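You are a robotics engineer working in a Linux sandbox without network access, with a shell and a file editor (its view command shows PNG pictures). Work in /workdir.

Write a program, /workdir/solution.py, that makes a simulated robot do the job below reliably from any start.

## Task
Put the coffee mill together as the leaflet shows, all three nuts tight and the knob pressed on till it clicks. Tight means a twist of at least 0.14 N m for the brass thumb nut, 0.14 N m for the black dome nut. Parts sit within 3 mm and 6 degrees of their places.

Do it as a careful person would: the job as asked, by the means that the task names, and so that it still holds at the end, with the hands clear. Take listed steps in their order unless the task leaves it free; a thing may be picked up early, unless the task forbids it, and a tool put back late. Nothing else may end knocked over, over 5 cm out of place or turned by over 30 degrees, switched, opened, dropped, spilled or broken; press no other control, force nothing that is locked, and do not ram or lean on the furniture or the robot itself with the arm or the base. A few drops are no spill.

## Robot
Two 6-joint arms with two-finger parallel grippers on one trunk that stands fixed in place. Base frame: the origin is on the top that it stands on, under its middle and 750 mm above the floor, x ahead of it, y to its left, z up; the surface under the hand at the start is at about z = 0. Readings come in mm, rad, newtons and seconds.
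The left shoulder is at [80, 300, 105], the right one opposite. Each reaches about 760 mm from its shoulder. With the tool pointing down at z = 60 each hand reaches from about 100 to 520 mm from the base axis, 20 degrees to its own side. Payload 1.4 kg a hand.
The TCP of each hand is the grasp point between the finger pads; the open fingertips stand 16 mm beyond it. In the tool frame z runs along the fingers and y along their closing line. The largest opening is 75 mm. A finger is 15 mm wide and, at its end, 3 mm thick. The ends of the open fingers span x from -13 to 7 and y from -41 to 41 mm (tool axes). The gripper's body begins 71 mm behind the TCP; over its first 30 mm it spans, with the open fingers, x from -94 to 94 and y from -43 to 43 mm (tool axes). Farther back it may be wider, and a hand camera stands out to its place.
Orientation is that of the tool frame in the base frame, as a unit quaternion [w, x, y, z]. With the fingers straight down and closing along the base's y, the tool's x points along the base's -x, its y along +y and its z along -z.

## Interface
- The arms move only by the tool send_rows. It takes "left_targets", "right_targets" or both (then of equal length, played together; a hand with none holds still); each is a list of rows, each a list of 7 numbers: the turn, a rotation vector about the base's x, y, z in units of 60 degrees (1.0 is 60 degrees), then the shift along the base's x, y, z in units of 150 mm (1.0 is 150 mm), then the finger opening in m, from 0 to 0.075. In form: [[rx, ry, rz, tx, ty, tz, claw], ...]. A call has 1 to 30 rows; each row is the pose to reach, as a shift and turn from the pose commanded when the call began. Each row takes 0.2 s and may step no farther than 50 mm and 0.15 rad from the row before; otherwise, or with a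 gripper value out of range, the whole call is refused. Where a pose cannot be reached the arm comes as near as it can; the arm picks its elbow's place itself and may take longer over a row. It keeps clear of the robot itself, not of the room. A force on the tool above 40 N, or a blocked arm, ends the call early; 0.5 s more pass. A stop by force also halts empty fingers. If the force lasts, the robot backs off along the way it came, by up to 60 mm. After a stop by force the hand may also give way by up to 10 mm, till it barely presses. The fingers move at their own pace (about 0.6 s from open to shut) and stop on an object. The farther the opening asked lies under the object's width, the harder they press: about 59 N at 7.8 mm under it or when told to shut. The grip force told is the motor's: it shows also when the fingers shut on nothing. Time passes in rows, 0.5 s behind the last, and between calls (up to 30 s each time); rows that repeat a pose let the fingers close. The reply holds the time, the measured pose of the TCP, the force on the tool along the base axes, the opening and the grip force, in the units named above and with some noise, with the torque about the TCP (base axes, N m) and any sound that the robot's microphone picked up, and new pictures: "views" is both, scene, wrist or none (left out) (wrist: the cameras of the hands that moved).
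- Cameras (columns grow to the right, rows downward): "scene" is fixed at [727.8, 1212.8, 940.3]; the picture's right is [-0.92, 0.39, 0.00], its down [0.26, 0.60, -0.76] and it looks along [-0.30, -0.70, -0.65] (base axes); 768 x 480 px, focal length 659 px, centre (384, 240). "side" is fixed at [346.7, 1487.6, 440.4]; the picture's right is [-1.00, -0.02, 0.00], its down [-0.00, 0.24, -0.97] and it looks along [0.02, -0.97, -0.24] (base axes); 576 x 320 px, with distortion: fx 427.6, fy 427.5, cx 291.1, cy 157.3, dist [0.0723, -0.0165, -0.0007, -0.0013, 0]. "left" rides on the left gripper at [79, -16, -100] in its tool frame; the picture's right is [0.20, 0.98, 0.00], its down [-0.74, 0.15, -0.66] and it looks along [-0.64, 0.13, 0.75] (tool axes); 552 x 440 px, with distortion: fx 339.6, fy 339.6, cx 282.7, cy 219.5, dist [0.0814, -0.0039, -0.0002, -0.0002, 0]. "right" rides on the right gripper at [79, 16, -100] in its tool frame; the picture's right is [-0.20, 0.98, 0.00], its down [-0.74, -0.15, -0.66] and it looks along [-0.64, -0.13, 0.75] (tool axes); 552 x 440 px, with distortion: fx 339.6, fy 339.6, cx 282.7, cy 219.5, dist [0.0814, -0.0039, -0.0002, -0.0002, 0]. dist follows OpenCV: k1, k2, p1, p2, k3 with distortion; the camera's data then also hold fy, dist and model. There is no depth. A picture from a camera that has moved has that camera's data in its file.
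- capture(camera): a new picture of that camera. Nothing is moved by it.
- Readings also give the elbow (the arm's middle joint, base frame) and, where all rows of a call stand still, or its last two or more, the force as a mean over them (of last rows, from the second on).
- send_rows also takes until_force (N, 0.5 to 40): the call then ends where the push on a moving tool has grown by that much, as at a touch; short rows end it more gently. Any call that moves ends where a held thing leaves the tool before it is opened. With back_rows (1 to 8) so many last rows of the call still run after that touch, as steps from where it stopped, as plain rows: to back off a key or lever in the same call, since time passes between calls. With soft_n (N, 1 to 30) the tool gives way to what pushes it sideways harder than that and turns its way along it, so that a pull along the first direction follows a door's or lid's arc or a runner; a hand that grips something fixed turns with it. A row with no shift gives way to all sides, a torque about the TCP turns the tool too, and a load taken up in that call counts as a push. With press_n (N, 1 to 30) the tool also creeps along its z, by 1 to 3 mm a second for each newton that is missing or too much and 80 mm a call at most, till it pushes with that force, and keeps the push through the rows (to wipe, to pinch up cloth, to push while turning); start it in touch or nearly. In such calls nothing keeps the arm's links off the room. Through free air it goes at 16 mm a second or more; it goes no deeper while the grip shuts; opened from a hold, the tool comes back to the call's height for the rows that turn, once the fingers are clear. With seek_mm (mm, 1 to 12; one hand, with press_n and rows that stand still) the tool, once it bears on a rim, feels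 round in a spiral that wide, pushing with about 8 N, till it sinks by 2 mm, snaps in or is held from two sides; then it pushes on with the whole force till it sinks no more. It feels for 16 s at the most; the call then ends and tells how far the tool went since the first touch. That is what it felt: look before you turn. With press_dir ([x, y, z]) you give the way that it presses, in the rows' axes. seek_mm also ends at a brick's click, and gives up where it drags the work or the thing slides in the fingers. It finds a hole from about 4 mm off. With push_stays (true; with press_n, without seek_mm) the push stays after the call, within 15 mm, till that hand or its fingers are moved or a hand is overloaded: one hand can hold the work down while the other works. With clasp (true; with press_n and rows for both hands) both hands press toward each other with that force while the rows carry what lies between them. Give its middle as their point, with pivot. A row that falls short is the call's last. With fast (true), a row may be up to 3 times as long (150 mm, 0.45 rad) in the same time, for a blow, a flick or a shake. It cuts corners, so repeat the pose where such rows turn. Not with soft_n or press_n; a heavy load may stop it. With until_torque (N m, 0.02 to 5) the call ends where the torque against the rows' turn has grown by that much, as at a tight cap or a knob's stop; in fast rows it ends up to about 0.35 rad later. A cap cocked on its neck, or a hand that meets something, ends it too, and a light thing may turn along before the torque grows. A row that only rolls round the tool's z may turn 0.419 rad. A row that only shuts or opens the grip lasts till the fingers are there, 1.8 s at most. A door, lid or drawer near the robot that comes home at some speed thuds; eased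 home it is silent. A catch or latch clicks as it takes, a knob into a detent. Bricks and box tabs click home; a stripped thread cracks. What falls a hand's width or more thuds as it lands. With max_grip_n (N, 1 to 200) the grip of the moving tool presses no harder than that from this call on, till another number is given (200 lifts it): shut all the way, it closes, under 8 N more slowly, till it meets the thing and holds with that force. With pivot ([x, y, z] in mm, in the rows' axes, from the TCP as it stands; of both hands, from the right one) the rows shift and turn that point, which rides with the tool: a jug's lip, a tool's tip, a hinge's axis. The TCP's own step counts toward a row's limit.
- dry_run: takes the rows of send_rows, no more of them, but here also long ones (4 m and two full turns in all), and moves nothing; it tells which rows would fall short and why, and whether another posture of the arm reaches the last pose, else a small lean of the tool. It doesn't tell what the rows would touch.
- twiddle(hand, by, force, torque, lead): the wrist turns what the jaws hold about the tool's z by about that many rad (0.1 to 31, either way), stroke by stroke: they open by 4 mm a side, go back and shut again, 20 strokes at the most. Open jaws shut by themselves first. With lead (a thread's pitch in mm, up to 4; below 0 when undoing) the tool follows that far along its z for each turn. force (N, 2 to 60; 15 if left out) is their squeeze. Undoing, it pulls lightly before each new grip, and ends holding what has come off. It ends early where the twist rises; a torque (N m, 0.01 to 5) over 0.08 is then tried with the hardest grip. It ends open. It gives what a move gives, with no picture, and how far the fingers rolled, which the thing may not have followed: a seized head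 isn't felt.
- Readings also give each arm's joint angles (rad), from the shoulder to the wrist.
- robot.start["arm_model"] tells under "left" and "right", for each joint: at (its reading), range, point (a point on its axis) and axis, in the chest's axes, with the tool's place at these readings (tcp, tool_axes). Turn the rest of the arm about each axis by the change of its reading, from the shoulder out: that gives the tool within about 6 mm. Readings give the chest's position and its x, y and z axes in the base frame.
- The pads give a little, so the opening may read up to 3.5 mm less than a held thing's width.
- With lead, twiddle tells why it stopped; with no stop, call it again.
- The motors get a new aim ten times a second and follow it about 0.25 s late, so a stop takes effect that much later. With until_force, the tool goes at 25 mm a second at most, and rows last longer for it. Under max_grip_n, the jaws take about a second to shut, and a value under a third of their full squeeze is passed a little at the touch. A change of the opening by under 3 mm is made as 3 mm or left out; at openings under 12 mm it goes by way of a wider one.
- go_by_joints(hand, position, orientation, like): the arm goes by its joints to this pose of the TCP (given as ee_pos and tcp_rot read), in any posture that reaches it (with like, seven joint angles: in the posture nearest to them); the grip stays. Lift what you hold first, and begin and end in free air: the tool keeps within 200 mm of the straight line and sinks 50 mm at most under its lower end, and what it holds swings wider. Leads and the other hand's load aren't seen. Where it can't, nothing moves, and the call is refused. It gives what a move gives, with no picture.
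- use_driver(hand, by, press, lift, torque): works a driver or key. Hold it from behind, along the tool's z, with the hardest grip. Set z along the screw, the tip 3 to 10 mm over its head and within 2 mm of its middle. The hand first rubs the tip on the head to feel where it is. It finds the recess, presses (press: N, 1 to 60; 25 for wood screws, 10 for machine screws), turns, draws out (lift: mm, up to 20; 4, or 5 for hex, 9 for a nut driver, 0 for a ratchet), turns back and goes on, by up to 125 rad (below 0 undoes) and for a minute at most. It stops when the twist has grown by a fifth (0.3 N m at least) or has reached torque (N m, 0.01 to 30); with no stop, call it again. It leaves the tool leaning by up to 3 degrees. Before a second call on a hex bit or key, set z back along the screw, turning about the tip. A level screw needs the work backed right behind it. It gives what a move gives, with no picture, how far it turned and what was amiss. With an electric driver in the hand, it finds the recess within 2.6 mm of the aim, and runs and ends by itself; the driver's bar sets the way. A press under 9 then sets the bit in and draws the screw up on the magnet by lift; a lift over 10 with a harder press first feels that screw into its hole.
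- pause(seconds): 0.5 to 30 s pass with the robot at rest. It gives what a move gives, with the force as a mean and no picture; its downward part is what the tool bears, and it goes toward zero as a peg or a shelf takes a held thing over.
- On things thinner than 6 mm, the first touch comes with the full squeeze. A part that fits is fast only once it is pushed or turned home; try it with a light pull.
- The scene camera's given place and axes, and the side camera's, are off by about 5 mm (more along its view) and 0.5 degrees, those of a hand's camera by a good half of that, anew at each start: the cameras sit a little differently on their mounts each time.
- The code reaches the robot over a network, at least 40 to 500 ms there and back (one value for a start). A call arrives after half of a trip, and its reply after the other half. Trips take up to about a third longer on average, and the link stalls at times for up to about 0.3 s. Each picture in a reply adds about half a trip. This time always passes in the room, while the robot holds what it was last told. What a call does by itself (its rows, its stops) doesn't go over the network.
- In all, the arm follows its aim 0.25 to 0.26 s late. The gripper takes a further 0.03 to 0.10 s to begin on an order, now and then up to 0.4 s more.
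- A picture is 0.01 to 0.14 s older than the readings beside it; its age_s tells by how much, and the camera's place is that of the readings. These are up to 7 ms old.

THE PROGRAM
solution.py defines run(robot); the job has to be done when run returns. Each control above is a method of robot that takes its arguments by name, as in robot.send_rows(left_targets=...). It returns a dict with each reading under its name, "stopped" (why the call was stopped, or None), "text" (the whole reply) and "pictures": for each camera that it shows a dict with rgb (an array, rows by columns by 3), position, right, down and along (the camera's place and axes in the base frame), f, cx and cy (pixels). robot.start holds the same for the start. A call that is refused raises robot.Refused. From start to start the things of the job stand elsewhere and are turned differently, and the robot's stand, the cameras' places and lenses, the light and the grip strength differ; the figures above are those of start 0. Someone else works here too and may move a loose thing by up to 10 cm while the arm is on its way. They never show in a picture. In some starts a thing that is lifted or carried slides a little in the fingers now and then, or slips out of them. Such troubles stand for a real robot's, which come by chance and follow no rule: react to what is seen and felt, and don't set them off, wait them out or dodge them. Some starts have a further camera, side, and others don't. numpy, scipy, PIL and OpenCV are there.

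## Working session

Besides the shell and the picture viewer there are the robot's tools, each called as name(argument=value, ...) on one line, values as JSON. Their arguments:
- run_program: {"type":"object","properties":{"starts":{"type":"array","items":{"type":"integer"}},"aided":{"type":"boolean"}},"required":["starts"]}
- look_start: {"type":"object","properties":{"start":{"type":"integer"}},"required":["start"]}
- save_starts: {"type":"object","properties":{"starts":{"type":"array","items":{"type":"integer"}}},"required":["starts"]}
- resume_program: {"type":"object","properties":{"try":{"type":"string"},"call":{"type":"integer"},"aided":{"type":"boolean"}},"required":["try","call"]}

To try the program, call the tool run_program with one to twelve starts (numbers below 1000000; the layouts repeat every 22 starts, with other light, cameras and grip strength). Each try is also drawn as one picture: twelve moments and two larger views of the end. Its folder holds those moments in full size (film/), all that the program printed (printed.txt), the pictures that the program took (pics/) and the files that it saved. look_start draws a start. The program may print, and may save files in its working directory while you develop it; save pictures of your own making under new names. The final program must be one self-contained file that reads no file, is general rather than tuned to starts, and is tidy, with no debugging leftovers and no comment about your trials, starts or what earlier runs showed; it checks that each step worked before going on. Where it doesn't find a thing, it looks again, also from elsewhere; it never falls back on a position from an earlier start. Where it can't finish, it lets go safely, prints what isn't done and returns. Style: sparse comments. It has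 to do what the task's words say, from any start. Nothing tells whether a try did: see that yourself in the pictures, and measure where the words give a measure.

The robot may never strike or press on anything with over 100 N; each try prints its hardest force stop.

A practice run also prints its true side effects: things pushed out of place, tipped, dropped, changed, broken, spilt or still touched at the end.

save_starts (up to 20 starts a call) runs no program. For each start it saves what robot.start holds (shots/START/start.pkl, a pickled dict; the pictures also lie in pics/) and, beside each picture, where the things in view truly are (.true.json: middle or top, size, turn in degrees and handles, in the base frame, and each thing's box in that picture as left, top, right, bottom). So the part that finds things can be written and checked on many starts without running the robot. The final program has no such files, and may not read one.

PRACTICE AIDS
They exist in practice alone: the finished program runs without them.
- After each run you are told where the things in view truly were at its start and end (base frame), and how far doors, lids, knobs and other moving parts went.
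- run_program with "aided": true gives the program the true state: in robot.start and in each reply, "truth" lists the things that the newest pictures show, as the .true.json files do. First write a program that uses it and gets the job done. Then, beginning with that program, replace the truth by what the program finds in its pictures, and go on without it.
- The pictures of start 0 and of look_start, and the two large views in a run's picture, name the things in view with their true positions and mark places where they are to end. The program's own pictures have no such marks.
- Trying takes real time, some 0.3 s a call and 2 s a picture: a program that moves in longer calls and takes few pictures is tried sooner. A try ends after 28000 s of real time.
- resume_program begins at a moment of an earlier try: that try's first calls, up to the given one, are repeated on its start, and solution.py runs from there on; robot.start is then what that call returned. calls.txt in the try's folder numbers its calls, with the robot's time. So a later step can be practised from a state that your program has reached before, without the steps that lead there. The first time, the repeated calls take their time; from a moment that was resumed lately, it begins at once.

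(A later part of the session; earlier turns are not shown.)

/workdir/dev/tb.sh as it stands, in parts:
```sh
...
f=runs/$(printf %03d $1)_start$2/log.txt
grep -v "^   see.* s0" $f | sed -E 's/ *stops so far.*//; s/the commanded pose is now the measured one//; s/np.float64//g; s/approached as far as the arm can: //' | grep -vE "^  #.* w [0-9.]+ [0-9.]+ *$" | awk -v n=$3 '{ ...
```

```bash
cd /workdir; for s in 241 245 250 256; do echo "=== $s"; grep -v "^   see" runs/029_start$s/log.txt | sed -E 's/np.float64//g; s/array//g; s/ *stops so far.*//; s/ T \[[^]]*\]//' | grep -vE "^  #.* w [0-9.]+ [0-9.]+ *$" | cut -c1-170 | head -48; done
```

```text
=== 241
  note ('easel', 'worth 1.11', ([520., -12., 131.]), 'yaw -133 tilt 0', None)
  note ('body', 'worth 0.71', ([400., 214.,  47.]), 'yaw 119 tilt 0', (([ 5.,  1., -0.]), 124.0, 0))
  note ('drawer', 'worth 0.73', ([435., 446.,  21.]), 'yaw -62 tilt 0', (([ 12., -16.,  -0.]), -57.0, 0))
  note ('hopper', 'worth 0.60', ([553., 611.,  23.]), 'yaw 112 tilt 0', (([12., -6., -0.]), 113.0, 0))
  note ('lid', 'worth 0.64', ([ 57., 132.,   7.]), 'yaw -3 tilt 0', (([20.,  1., -0.]), 140.0, 0))
  inspect ('NOTHING', 'block', ([193., 201.,   6.]), (([ 6., -1., -1.]), -104.0, 0), 17)
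  inspect ('NOTHING', 'crank', ([254.,  45.,  12.]), (([ 9., -5.,  0.]), 174.0, 0), 19)
  inspect ('NOTHING', 'crank', ([254.,  45.,  12.]), (([ 9., -5.,  0.]), 174.0, 0), 19)
  inspect ('NOTHING', 'crank', ([254.,  45.,  12.]), (([ 9., -5.,  0.]), 174.0, 0), 19)
  note ('wheel', 'worth 0.55', ([ 200., -117.,    5.]), 'yaw 1 tilt 0', (([ 7., -5., -0.]), -175.0, 0))
  inspect ('NOTHING', 'ring', ([ 205., -117.,   10.]), (([  -5., -494.,   -1.]), 74.0, 0), 21)
  note ('knob', 'worth 0.63', ([688., 346.,  13.]), 'yaw -3 tilt 80', (([ 3., -3.,  0.]), 177.0, 81))
  inspect ('NOTHING', 'dome', ([-32., -24.,  10.]), (([-266., -305.,    0.]), -159.0, 0), 24)
  note ('nut 1', 'worth 0.69', ([623., 528.,   7.]), 'yaw 0 tilt 0', (([ 9., -0., -1.]), 119.0, 0))
  note ('nut 2', 'worth 0.78', ([546., 284.,   7.]), 'yaw 0 tilt 0', (([11., -4., -1.]), -147.0, 0))
  follow_up (0, ['block', 'spindle', 'crank', 'ring', 'dome'], 28, 'real 108')
  inspect ('NOTHING', 'block', ([195., 200.,   6.]), (([ 8., -2., -1.]), -104.0, 0), 31)
  inspect ('NOTHING', 'crank', ([255.,  46.,  12.]), (([10., -4.,  0.]), 174.0, 0), 31)
  inspect ('NOTHING', 'crank', ([255.,  46.,  12.]), (([10., -4.,  0.]), 174.0, 0), 31)
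  inspect ('NOTHING', 'crank', ([255.,  46.,  12.]), (([10., -4.,  0.]), 174.0, 0), 31)
  follow_up (1, ['block', 'spindle', 'crank', 'ring', 'dome'], 31, 'real 117')
  inspect ('NOTHING', 'block', ([195., 199.,   6.]), None, 34)
  inspect ('NOTHING', 'crank', ([255.,  46.,  12.]), (([10., -4.,  0.]), 174.0, 0), 34)
  inspect ('NOTHING', 'crank', ([255.,  46.,  12.]), (([10., -4.,  0.]), 174.0, 0), 34)
  inspect ('NOTHING', 'crank', ([255.,  46.,  12.]), (([10., -4.,  0.]), 174.0, 0), 34)
  inspect ('NOTHING', 'ring', ([ 85., 369.,  11.]), (([-125.,   -8.,   -0.]), 74.0, 0), 37)
  note ('dome', 'worth 0.71', ([243., 281.,  10.]), 'yaw -2 tilt 0', (([ 9., -0., -0.]), -159.0, 0))
  follow_up (2, ['block', 'spindle', 'crank', 'ring'], 40, 'real 148')
  inspect ('NOTHING', 'crank', ([ 99., 349.,  12.]), (([-146.,  299.,   -0.]), 174.0, 0), 45)
  inspect ('NOTHING', 'crank', ([ 98., 356.,  11.]), (([-147.,  306.,   -1.]), 174.0, 0), 45)
  follow_up (3, ['block', 'spindle', 'crank', 'ring'], 45, 'real 190')
  inspect ('NOTHING', 'block', ([177., 187.,  12.]), (([-10., -15.,   5.]), -104.0, 0), 48)
  inspect ('NOTHING', 'crank', ([231.,  31.,  17.]), (([-14., -19.,   5.]), 174.0, 0), 48)
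  follow_up (4, ['block', 'spindle', 'crank', 'ring'], 48, 'real 255')
  inspect ('NOTHING', 'block', ([196., 202.,   7.]), (([ 9.,  0., -0.]), -104.0, 0), 51)
  inspect ('NOTHING', 'crank', ([253.,  48.,  13.]), (([ 8., -2.,  1.]), 174.0, 0), 51)
  inspect ('NOTHING', 'crank', ([ 66., 208.,  11.]), (([-179.,  158.,   -1.]), 174.0, 0), 53)
  inspect ('NOTHING', 'crank', ([ 66., 208.,  11.]), (([-179.,  158.,   -1.]), 174.0, 0), 53)
  note ('ring', 'worth 0.57', ([220., 377.,  11.]), 'yaw 75 tilt 0', (([10., -0., -0.]), 74.0, 0))
  follow_up (5, ['block', 'spindle', 'crank'], 55, 'real 306')
  follow_up (6, ['block', 'spindle', 'crank'], 57, 'real 310')
  inspect ('NOTHING', 'crank', ([100., 271.,  12.]), (([-145.,  221.,   -0.]), 174.0, 0), 62)
  follow_up (7, ['block', 'spindle', 'crank'], 62, 'real 325')
  inspect ('NOTHING', 'block', ([197., 201.,   6.]), (([10., -1., -1.]), -104.0, 0), 65)
  inspect ('NOTHING', 'crank', ([254.,  48.,  11.]), (([ 9., -2., -1.]), 174.0, 0), 65)
  inspect ('NOTHING', 'crank', ([254.,  48.,  11.]), (([ 9., -2., -1.]), 174.0, 0), 65)
  follow_up (8, ['block', 'spindle', 'crank'], 65, 'real 335')
  follow_up (9, ['block', 'spindle', 'crank'], 67, 'real 341')
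=== 245
  note ('easel', 'worth 0.93', ([469., -31., 131.]), 'yaw -137 tilt 0', None)
  note ('body', 'worth 0.67', ([290., 369.,  46.]), 'yaw -11 tilt 0', (([ 8.,  5., -1.]), -11.0, 0))
  note ('drawer', 'worth 0.73', ([370., 150.,  21.]), 'yaw 54 tilt 0', (([ 5.,  5., -0.]), 54.0, 0))
  note ('hopper', 'worth 0.70', ([408., 568.,  23.]), 'yaw 112 tilt 0', (([-3.,  8., -0.]), 111.0, 0))
  note ('lid', 'worth 0.70', ([-92.,  81.,   7.]), 'yaw 2 tilt 0', (([ 2.,  6., -0.]), 134.0, 0))
  note ('block', 'worth 0.79', ([117.,  88.,   7.]), 'yaw 17 tilt 0', (([2., 2., 0.]), -163.0, 0))
  inspect ('NOTHING', 'crank', ([243., -60.,  11.]), (([ 1.,  1., -1.]), -135.0, 0), 23)
  inspect ('NOTHING', 'crank', ([243., -60.,  11.]), (([ 1.,  1., -1.]), -135.0, 0), 23)
  inspect ('NOTHING', 'crank', ([ 30., 265.,  11.]), (([-212.,  326.,   -1.]), -135.0, 0), 26)
  note ('wheel', 'worth 0.62', ([313.,  27.,   5.]), 'yaw -0 tilt 0', (([ 2.,  3., -0.]), -104.0, 0))
  inspect ('NOTHING', 'ring', ([296.,  18.,  11.]), (([  95., -120.,    0.]), -145.0, 0), 29)
  note ('knob', 'worth 0.68', ([595., 494.,  13.]), 'yaw 89 tilt 80', (([2., 4., 0.]), -92.0, 81))
  inspect ('NOTHING', 'dome', ([432., 690.,  10.]), (([395., 558.,  -0.]), 118.0, 0), 33)
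  inspect ('NOTHING', 'dome', ([53., -2., 10.]), (([  16., -134.,   -0.]), 118.0, 0), 36)
  inspect ('NOTHING', 'dome', ([58.,  7., 10.]), (([  21., -125.,   -0.]), 118.0, 0), 36)
  note ('nut 1', 'worth 0.68', ([226., 231.,   7.]), 'yaw -2 tilt 0', (([-0.,  3., -1.]), -44.0, 0))
  note ('nut 2', 'worth 0.63', ([457., 400.,   7.]), 'yaw -1 tilt 0', (([ 3.,  6., -1.]), 147.0, 0))
  follow_up (0, ['crank', 'ring', 'dome'], 42, 'real 176')
  inspect ('NOTHING', 'crank', ([244., -59.,  11.]), (([ 2.,  2., -1.]), -135.0, 0), 45)
  inspect ('NOTHING', 'crank', ([244., -59.,  11.]), (([ 2.,  2., -1.]), -135.0, 0), 45)
  inspect ('NOTHING', 'crank', ([ 32., 361.,  11.]), (([-210.,  422.,   -1.]), -135.0, 0), 48)
  inspect ('NOTHING', 'ring', ([ 47., 366.,  11.]), (([-154.,  228.,   -0.]), -145.0, 0), 50)
  #52 send t218 n28 l [209.2, 236.0, 496.3] F [0.0, 0.3, 3.8] w 75.1 0.0  left hand out of reach, approached as far as the arm can: row 3 (row 3: the arm can't take that 
  inspect ('NOTHING', 'ring', ([ 47., 224.,  11.]), (([-154.,   86.,   -0.]), -145.0, 0), 56)
  inspect ('NOTHING', 'dome', ([ 5., 58., 10.]), (([-32., -74.,  -0.]), 118.0, 0), 59)
  inspect ('NOTHING', 'dome', ([81., 31., 10.]), (([  44., -101.,   -0.]), 118.0, 0), 61)
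  inspect ('NOTHING', 'dome', ([524., 805.,  10.]), (([487., 673.,   0.]), 118.0, 0), 64)
  follow_up (1, ['crank', 'ring', 'dome'], 64, 'real 259')
  inspect ('NOTHING', 'crank', ([244., -59.,  11.]), (([ 2.,  2., -1.]), -135.0, 0), 67)
  inspect ('NOTHING', 'crank', ([244., -59.,  11.]), (([ 2.,  2., -1.]), -135.0, 0), 67)
  inspect ('NOTHING', 'crank', ([ 33., 360.,  12.]), (([-209.,  421.,   -0.]), -135.0, 0), 67)
  inspect ('NOTHING', 'dome', ([53., -2., 10.]), (([  16., -134.,   -0.]), 118.0, 0), 67)
  inspect ('NOTHING', 'dome', ([75., 35., 10.]), (([ 38., -97.,  -0.]), 118.0, 0), 67)
  follow_up (2, ['crank', 'ring', 'dome'], 67, 'real 268')
  inspect ('NOTHING', 'crank', ([ 90., 309.,  12.]), (([-152.,  370.,    0.]), -135.0, 0), 72)
  inspect ('NOTHING', 'crank', ([240., 681.,  11.]), (([ -2., 742.,  -1.]), -135.0, 0), 74)
  note ('ring', 'worth 0.71', ([202., 141.,  11.]), 'yaw 36 tilt 0', (([ 1.,  3., -0.]), -145.0, 0))
  inspect ('NOTHING', 'dome', ([616., 713.,   8.]), (([579., 581.,  -2.]), 118.0, 0), 78)
  inspect ('NOTHING', 'dome', ([739., 588.,  10.]), (([702., 456.,   0.]), 118.0, 0), 80)
  follow_up (3, ['crank', 'dome'], 80, 'real 310')
  inspect ('NOTHING', 'crank', ([-4., 36.,  4.]), (([-246.,   97.,   -8.]), -135.0, 0), 87)
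  note ('dome', 'worth 0.54', ([ 38., 135.,  10.]), 'yaw 2 tilt 0', (([1., 3., 0.]), 118.0, 0))
  follow_up (4, ['crank'], 89, 'real 343')
  inspect ('NOTHING', 'crank', ([247., -59.,  10.]), (([ 5.,  2., -2.]), -135.0, 0), 92)
  inspect ('NOTHING', 'crank', ([252., -54.,  10.]), (([10.,  7., -2.]), -135.0, 0), 92)
  follow_up (5, ['crank'], 92, 'real 356')
  inspect ('NOTHING', 'crank', ([ 87., 341.,  11.]), (([-155.,  402.,   -1.]), -135.0, 0), 96)
  inspect ('NOTHING', 'crank', ([ 89., 269.,  12.]), (([-153.,  330.,   -0.]), -135.0, 0), 98)
=== 250
  note ('easel', 'worth 0.93', ([554., -12., 131.]), 'yaw -135 tilt 0', None)
  note ('body', 'worth 0.76', ([221., 372.,  46.]), 'yaw -33 tilt 0', (([ 5., -3., -1.]), 149.0, 0))
  inspect ('NOTHING', 'drawer', ([408., 223.,  22.]), (([10., 15.,  1.]), -157.0, 0), 11)
  note ('hopper', 'worth 0.71', ([545., 614.,  23.]), 'yaw 116 tilt 0', (([10.,  2., -0.]), 119.0, 0))
  note ('lid', 'worth 0.75', ([  20., -123.,    7.]), 'yaw 3 tilt 0', (([ 4., -2., -0.]), -40.0, 0))
  note ('block', 'worth 0.82', ([162., 176.,   7.]), 'yaw 47 tilt 0', (([10.,  8.,  0.]), -129.0, 0))
  note ('crank', 'worth 0.54', ([259., -54.,  12.]), 'yaw 174 tilt 0', (([-5., -6., -0.]), 177.0, 0))
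  note ('dome', 'worth 0.88', ([146., -18.,  10.]), 'yaw 0 tilt 0', (([-2., -2.,  0.]), -89.0, 0))
  note ('wheel', 'worth 0.57', ([100.,  24.,   5.]), 'yaw 0 tilt 0', (([-1., -0., -0.]), -16.0, 0))
  inspect ('NOTHING', 'ring', ([86., 26., 11.]), (([ 16., -72.,  -0.]), 117.0, 0), 24)
  note ('knob', 'worth 0.68', ([467., 420.,  13.]), 'yaw 85 tilt 80', (([19.,  4.,  0.]), -93.0, 81))
  note ('nut 1', 'worth 0.64', ([570., 419.,   7.]), 'yaw 0 tilt 0', (([16., -2., -1.]), 96.0, 0))
  follow_up (0, ['drawer', 'ring', 'nut 2'], 29, 'real 122')
  inspect ('NOTHING', 'drawer', ([403., 206.,  22.]), (([ 5., -2.,  1.]), -157.0, 0), 32)
  note ('nut 2', 'worth 0.83', ([714., 287.,   7.]), 'yaw -1 tilt 0', (([13., -5., -1.]), 179.0, 0))
  follow_up (1, ['drawer', 'ring'], 35, 'real 141')
  inspect ('NOTHING', 'drawer', ([401., 205.,  22.]), (([ 3., -3.,  1.]), -157.0, 0), 39)
  follow_up (2, ['drawer', 'ring'], 39, 'real 151')
  inspect ('NOTHING', 'drawer', ([408., 205.,  23.]), (([10., -3.,  2.]), -157.0, 0), 42)
  follow_up (3, ['drawer', 'ring'], 42, 'real 160')
  follow_up (4, ['drawer', 'ring'], 44, 'real 165')
  note ('ring', 'worth 0.73', ([ 71., 100.,  11.]), 'yaw 116 tilt 0', (([ 1.,  2., -0.]), 117.0, 0))
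  follow_up (5, ['drawer'], 49, 'real 181')
  inspect ('NOTHING', 'drawer', ([409., 202.,  22.]), (([11., -6.,  1.]), -157.0, 0), 52)
  follow_up (6, ['drawer'], 52, 'real 188')
  note ('drawer', 'worth 0.77', ([408., 209.,  21.]), 'yaw -159 tilt 0', (([10.,  1., -0.]), -157.0, 0))
  follow_up (7, [], 56, 'real 198')
  face ('yaw 148', (([ 9.,  4., -1.]), 149.0, 0))
== CK survey call 60 t 205.4 real 208
final bod[9 4] dra[ 7 -1] hop[18  2] lid[-4  1] blo[3 0] spi[3 0] cra[ 0 -2] rin[1 2] whe[0 0] kno[13  0] dom[ 0 -1] nut[12 -2] nut[11 -4]
=== 256
  note ('easel', 'worth 1.09', ([532., 348., 131.]), 'yaw -97 tilt 0', None)
  note ('body', 'worth 0.77', ([294., 458.,  46.]), 'yaw 84 tilt 0', (([ 0., -4., -1.]), 84.0, 0))
  note ('drawer', 'worth 0.59', ([110., 498.,  21.]), 'yaw 87 tilt 0', (([ 4.,  4., -0.]), 87.0, 0))
  note ('hopper', 'worth 0.52', ([ 94., 737.,  23.]), 'yaw 60 tilt 0', (([-3., -3., -0.]), 60.0, 0))
  note ('lid', 'worth 0.76', ([325.,  64.,   7.]), 'yaw 3 tilt 0', (([ 6., -3., -0.]), -176.0, 0))
  inspect ('NOTHING', 'block', ([382., 300.,   7.]), (([207., 163.,   0.]), -71.0, 0), 17)
  note ('crank', 'worth 0.72', ([ 361., -114.,   12.]), 'yaw -170 tilt 0', (([ 2., -4., -0.]), -170.0, 0))
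  note ('ring', 'worth 0.59', ([186., 250.,  11.]), 'yaw 40 tilt 0', (([ 1.,  0., -0.]), 69.0, 0))
  note ('wheel', 'worth 0.73', ([150., -99.,   5.]), 'yaw 1 tilt 0', (([-1., -4., -0.]), -119.0, 0))
  note ('knob', 'worth 0.73', ([394., 626.,  13.]), 'yaw -178 tilt 80', (([-3., -1.,  0.]), 3.0, 81))
  inspect ('NOTHING', 'dome', ([ 60., 719.,  10.]), (([-43., 572.,  -0.]), -88.0, 0), 28)
  note ('nut 1', 'worth 0.68', ([263., 689.,   7.]), 'yaw -3 tilt 0', (([ 1., -2., -1.]), 31.0, 0))
  inspect ('NOTHING', 'nut 2', ([-50., 335.,   7.]), (([-337.,  -11.,   -1.]), 8.0, 0), 33)
  inspect ('NOTHING', 'nut 2', ([-31., 516.,   7.]), (([-293., -175.,   -1.]), 31.0, 0), 36)
  follow_up (0, ['block', 'spindle', 'dome', 'nut 2'], 36, 'real 143')
  inspect ('NOTHING', 'dome', ([201., 420.,  10.]), (([ 98., 273.,  -0.]), -88.0, 0), 43)
  inspect ('NOTHING', 'nut 2', ([-44., 192.,   7.]), (([-331., -154.,   -1.]), 8.0, 0), 45)
  inspect ('NOTHING', 'nut 2', ([-52., 352.,   7.]), (([-339.,    6.,   -1.]), 8.0, 0), 45)
  inspect ('NOTHING', 'nut 2', ([-45., 264.,   7.]), (([-332.,  -82.,   -1.]), 8.0, 0), 47)
  follow_up (1, ['block', 'spindle', 'dome', 'nut 2'], 47, 'real 169')
  inspect ('NOTHING', 'dome', ([213., 519.,  10.]), (([110., 372.,   0.]), -88.0, 0), 54)
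  inspect ('NOTHING', 'dome', ([200., 419.,  10.]), (([ 97., 272.,  -0.]), -88.0, 0), 54)
  inspect ('NOTHING', 'dome', ([200., 419.,  10.]), (([ 97., 272.,  -0.]), -88.0, 0), 54)
  follow_up (2, ['block', 'spindle', 'dome', 'nut 2'], 54, 'real 191')
  note ('nut 2', 'worth 0.59', ([288., 345.,   7.]), 'yaw 1 tilt 0', (([ 1., -1., -1.]), 8.0, 0))
  follow_up (3, ['block', 'spindle', 'dome'], 58, 'real 200')
  note ('block', 'worth 0.80', ([175., 136.,   7.]), 'yaw 19 tilt 0', (([ 0., -1.,  0.]), -71.0, 0))
  note ('dome', 'worth 0.49', ([103., 146.,  10.]), 'yaw -1 tilt 0', (([-0., -1.,  0.]), -88.0, 0))
  follow_up (4, [], 66, 'real 227')
  face ('yaw 84', (([ 1., -2., -0.]), 84.0, 0))
== CK survey call 72 t 252.1 real 240
final eas[ 4 -5] bod[ 1 -2] dra[ 0 -1] hop[1 0] lid[ 1 -2] spi[ 1 -1] cra[ 0 -1] rin[1 0] whe[ 0 -2] kno[-3  0] dom[ 0 -1] nut[ 2 -2] nut[ 1 -2]
```

```bash
cd /workdir && wc -l src/*.py dev/*.py
```

```text
   139 src/10_geom.py
   173 src/20_solids.py
    79 src/25_parts.py
   207 src/30_vision.py
    81 src/40_belief.py
   277 src/50_arm.py
   399 src/60_world.py
   165 src/70_search.py
   453 src/75_planning.py
   182 src/78_finder.py
   200 src/80_handling.py
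   384 src/90_job.py
    48 dev/F0.py
    92 dev/H.py
    11 dev/O.py
    67 dev/S.py
    19 dev/X.py
     5 dev/build.py
    13 dev/d1.py
    28 dev/d2.py
    18 dev/d3.py
    20 dev/d4.py
    18 dev/d5.py
    13 dev/e1.py
    11 dev/e2.py
    22 dev/e3.py
     5 dev/e4.py
     9 dev/e5.py
    12 dev/e6.py
     4 dev/ed.py
    13 dev/f1.py
    27 dev/f2.py
    50 dev/f3.py
    28 dev/k1.py
    15 dev/k2.py
    54 dev/k3.py
     9 dev/k4.py
    22 dev/kin0.py
    26 dev/layouts.py
   129 dev/lib0.py
    10 dev/lst.py
     9 dev/m1.py
    16 dev/m10.py
    23 dev/m2.py
    20 dev/m3.py
    35 dev/m4.py
    12 dev/m5.py
    10 dev/m6.py
    27 dev/m7.py
    12 dev/m8.py
    11 dev/m9.py
    14 dev/mont.py
    42 dev/p1.py
    11 dev/t1.py
     8 dev/t2.py
    15 dev/t_ik.py
    12 dev/v1.py
    10 dev/v2.py
     7 dev/v3.py
    33 dev/x1.py
    17 dev/x10.py
    16 dev/x11.py
    11 dev/x12.py
     9 dev/x13.py
    26 dev/x2.py
    17 dev/x3.py
    16 dev/x4.py
    33 dev/x5.py
    32 dev/x6.py
    18 dev/x7.py
    14 dev/x8.py
     7 dev/x9.py
    12 dev/y1.py
     7 dev/y2.py
    12 dev/y3.py
    45 dev/y4.py
     5 dev/y5.py
    23 dev/y6.py
    20 dev/y7.py
    14 dev/y8.py
    18 dev/z1.py
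    14 dev/z2.py
    27 dev/z3.py
  4277 total
```

```bash
cd /workdir && cat src/78_finder.py
```

```text
# ---------------------------------------------------------------- looking for what is lost

SURE = 0.45
ON_BLOCK = spread((0.4, 0.4, 0.1), (0.5, 0.5, 3))
ASIDE = (1.1, -0.5), (-0.4, 0.8), (2.1, -1.6)


class Finder:
    """Finds things in pictures of the whole table and makes sure of each from close by."""

    def __init__(self, world):
        self.world, self.tried, eye = world, [], world.scene.T
        self.centre = eye[:3, 3] - eye[:3, 2] * eye[2, 3] / eye[2, 2]

    def lost(self):
        return [t for t in self.world.things.values() if not t.known]

    def survey(self):
        self.find_lost()
        self.face(self.world["body"])

    def find_lost(self):
        world, self.tried = self.world, []
        for thing in self.lost():
            seats = [SEATS[thing.name]] + [STAND] * (thing.name == "spindle") if thing.name in SEATS else []
            if thing.hint is not None and not thing.known and not any(self.in_seat(thing, seat) for seat in seats):
                self.inspect(thing, thing.hint, 150)
        for n, view in enumerate(self.overviews() if self.lost() else ()):
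            self.follow_up(view, n)
            if not self.lost():
                world.mark_table()
                return
        if self.lost():
            raise Stuck("not found: " + ", ".join(t.name for t in self.lost()))

    def overviews(self):
        """The scene camera's pictures with the arms swung aside, then the hands' of one patch after another."""
        world = self.world
        for swings in ASIDE:
            for arm, swing in zip(world.arms, swings):
                world.travel(arm, RAISED + (swing, 0, 0, 0, 0, 0), False)
            yield View(world, Picture(world.robot.capture(camera="scene")["pictures"]["scene"]))
        world.mark_table()
        patches = np.array([(x, y, 0) for x in np.arange(-3, 4) * 190 for y in np.arange(-3, 4) * 190]) + self.centre
        patches = patches[world.beyond_table(patches) < 170] if world["easel"].known else []
        near = next((t.hint for t in self.lost() if t.hint is not None), self.centre)
        for patch in sorted(patches, key=lambda p: norm(p - near)):
            arm = self.approach(patch, -UP, 340, world.things.values())
            if arm:
                yield View(world, world.snap(arm), arm)

    def follow_up(self, view, n):
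        world = self.world
        if not world["easel"].known:
            fits = view.boards(world["easel"], self.centre, 560, 8)
            if not fits or fits[0].worth < 0.6 - 0.2 * min(n, 2):
                return
            self.note(world["easel"], fits[0], view.source())
        for thing in self.lost():
            if thing.known or thing.name == "spindle" and not world["block"].known:
                continue
            centre = world["body"].middle if world["body"].known else self.centre
            fits = view.sightings(thing, centre, 450 if thing.name == "body" else 680, 6)
            for fit in fits:
                fit.spot = apply(fit.place, thing.solid.middle)
                fit.worth -= max(norm(fit.spot - centre) - 450, 0) / 1000
            for fit in sorted(fits, key=lambda f: -f.worth)[:3]:
                if fit.worth > 0.12 and not thing.known and self.vacant(thing, fit.spot):
                    self.inspect(thing, fit.spot, 70)
            if thing.known and not view.arm:
                world.measure(view.pic, view.source, thing)

    def vacant(self, thing, spot):
        return all(t.solid.distance(apply(inv(t.T), [spot]))[0] > 6 for t in self.world.things.values()
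                   if t.known and not t.on(thing))

    def approach(self, point, wish, far, skip=()):
        """Bring a hand's camera before a point. Gives the arm, or None."""
        world = self.world
        for arm in sorted(world.arms, key=lambda a: norm(point - a.base[:3, 3]) - 250 * (a is world.left)):
            if norm(point - arm.base[:3, 3]) < 950:
                world.park(world.other(arm))
                q = world.vantage(arm, point, wish, far, skip)
                if q is not None:
                    world.travel(arm, q)
                    return arm
        return None

    def inspect(self, thing, spot, reach):
        """Look at a place from close by and note the lost things that fit there better than any like them."""
        world = self.world
        if any(other is thing and norm(spot - place) < 30 for other, place in self.tried):
            return
        self.tried.append((thing, spot))
        arm = self.approach(spot, rz(world.rng.uniform(0, 2 * PI)) @ (0.4, 0, -1), 150 + reach / 2 + thing.solid.radius,
                            [t for t in world.things.values() if t.on(thing)])
        if not arm:
            return
        pic = world.snap(arm)
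        for other in world.near(spot) + [world["easel"]]:
            world.measure(pic, arm.camera, other, arm)
        view, kinds = View(world, pic, arm), {}
        for other in sorted(world.things.values(), key=lambda t: (t is not thing, t.known)):
            searched = other.hint is not None or other.name not in ("spindle", "easel")
            if other is thing or searched and not other.done and 0.45 < other.solid.radius / thing.solid.radius < 2.2:
                kinds.setdefault(other.kind, other)
        fits = [(fit, t) for t in kinds.values() for fit in view.sightings(t, spot, reach, 3)]
        taken = []
        for fit, other in sorted(fits, key=lambda f: -f[0].worth - 0.002 * f[1].solid.radius):
            middle = apply(fit.place, other.solid.middle)
            if fit.worth > SURE and all(norm(middle - p) > r for p, r in taken):
                taken.append((middle, other.solid.radius))
                if not other.known and self.vacant(other, middle):
                    self.note(other, fit, arm.camera())
                    if other.name == "block" and not world["spindle"].known:
                        self.mount_spindle(pic, arm)

    def note(self, thing, fit, camera):
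        if thing.name == "body" and thing.hint is not None and fit.place[:3, 0] @ thing.T[:3, 0] < 0:
            thing.lay(fit.place @ flat(0, 0, PI), 10)
        else:
            thing.lay(fit.place, 40)
            self.world.belief.update(camera.inverse() @ thing.tool(), fit.T, *fit.blunted())

    def mount_spindle(self, pic, arm):
        spindle, block = self.world["spindle"], self.world["block"]
        spindle.put(pose(STAND.place), ON_BLOCK, block, ON_BLOCK)
        if not self.world.measure(pic, arm.camera, spindle, arm, need=0.45):
            spindle.lose(block.middle)

    def face(self, body):
        """Turn the body round in the belief if the wall with the dark opening proves to be the other one."""
        world, votes = self.world, []
        strips = np.array([[(s * x, 0, z) for s in (1, -1) for x in xs for z in (32, 38, 44)]
                           for xs in ((50, 53, 56), (38, 40.5, 43))], float)
        for side in (-1, 1, -1, 1):
            out = body.T[:3, 1] * side
            arm = len(votes) < 2 and self.approach(apply(body.T, (0, 75 * side, 35)), -out - 0.9 * UP, 230)
            if arm:
                pic = world.snap(arm)
                fit = world.sight(pic, arm, body)
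                P = strips + (0, 65 * side, 0)
                if fit and unit(inv(fit.T)[:3, 3] - P[0, 0])[1] * side > 0.3:
                    C = apply(fit.T, P)
                    seen = pic.within(pic.project(C))
                    for solid, T, grow in world.screens(arm.camera().T, arm, body):
                        seen &= ~solid.hides(apply(inv(T), C.reshape(-1, 3)), inv(T)[:3, 3], grow).reshape(seen.shape)
                    if seen.sum(1).min() > 6:
                        light = pic.sample(pic.tone, pic.project(C)).mean(2)
                        votes.append(side * (light[0, seen[0]].mean() - light[1, seen[1]].mean() - 0.12))
        if not votes:
            raise Stuck("the body's front cannot be made out")
        if sum(votes) > 0:
            world.belief.assign(body.node, body.node.value() @ flat(0, 0, PI))

    def in_seat(self, thing, seat):
        """Look for a part in a seat and on the way into it."""
        world, parent = self.world, self.world[seat.parent]
        if not parent.known or not parent.done and seat is not STAND:
            return False
        spot = apply(parent.T @ pose(seat.place), thing.solid.middle * (thing.name != "crank"))
        if norm((thing.hint - spot)[:2]) > 40 + thing.solid.radius:
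            return False
        out = parent.T[:3, 1] if seat.level else rz(world.rng.uniform(0, 2 * PI))[:, 0]
        arm = self.approach(spot, 0.6 * out - UP, 200, [t for t in world.things.values() if t.on(parent.root)])
        if not arm:
            return False
        pic, found = world.snap(arm), []
        world.sight(pic, arm, parent.root)
        U, loose = arm.camera().inverse() @ parent.tool(), adjoint(seat.frame)
        loose, screens = loose @ spread((1.5, 1.5, 6), (3, 3, 6)) @ loose.T, world.screens(arm.camera().T, arm, thing)
        for height, turn in itertools.product(np.arange(0, seat.gates[0], 11), TURNS if thing.name == "crank" else [0]):
            V = U @ (pose(seat.place) @ seat.frame @ flat(0, 0, turn, height) @ inv(seat.frame))
            fit = locate(pic, thing.solid, V.T, world.belief.spread(V) + loose, screens, world.rng)
            if fit and fit.part > 0.3 and fit.score > (SEEN + 0.1) * thing.solid.crisp:
                found.append((fit.score - 0.004 * fit.surprise, inv(U.T) @ fit.T))
        if found:
            T = max(found, key=lambda f: f[0])[1]
            thing.put(T, spread(1.0, 2.0), parent, LOOSE.get(thing.name, spread(1.0, 2.0)))
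        return bool(found)
```

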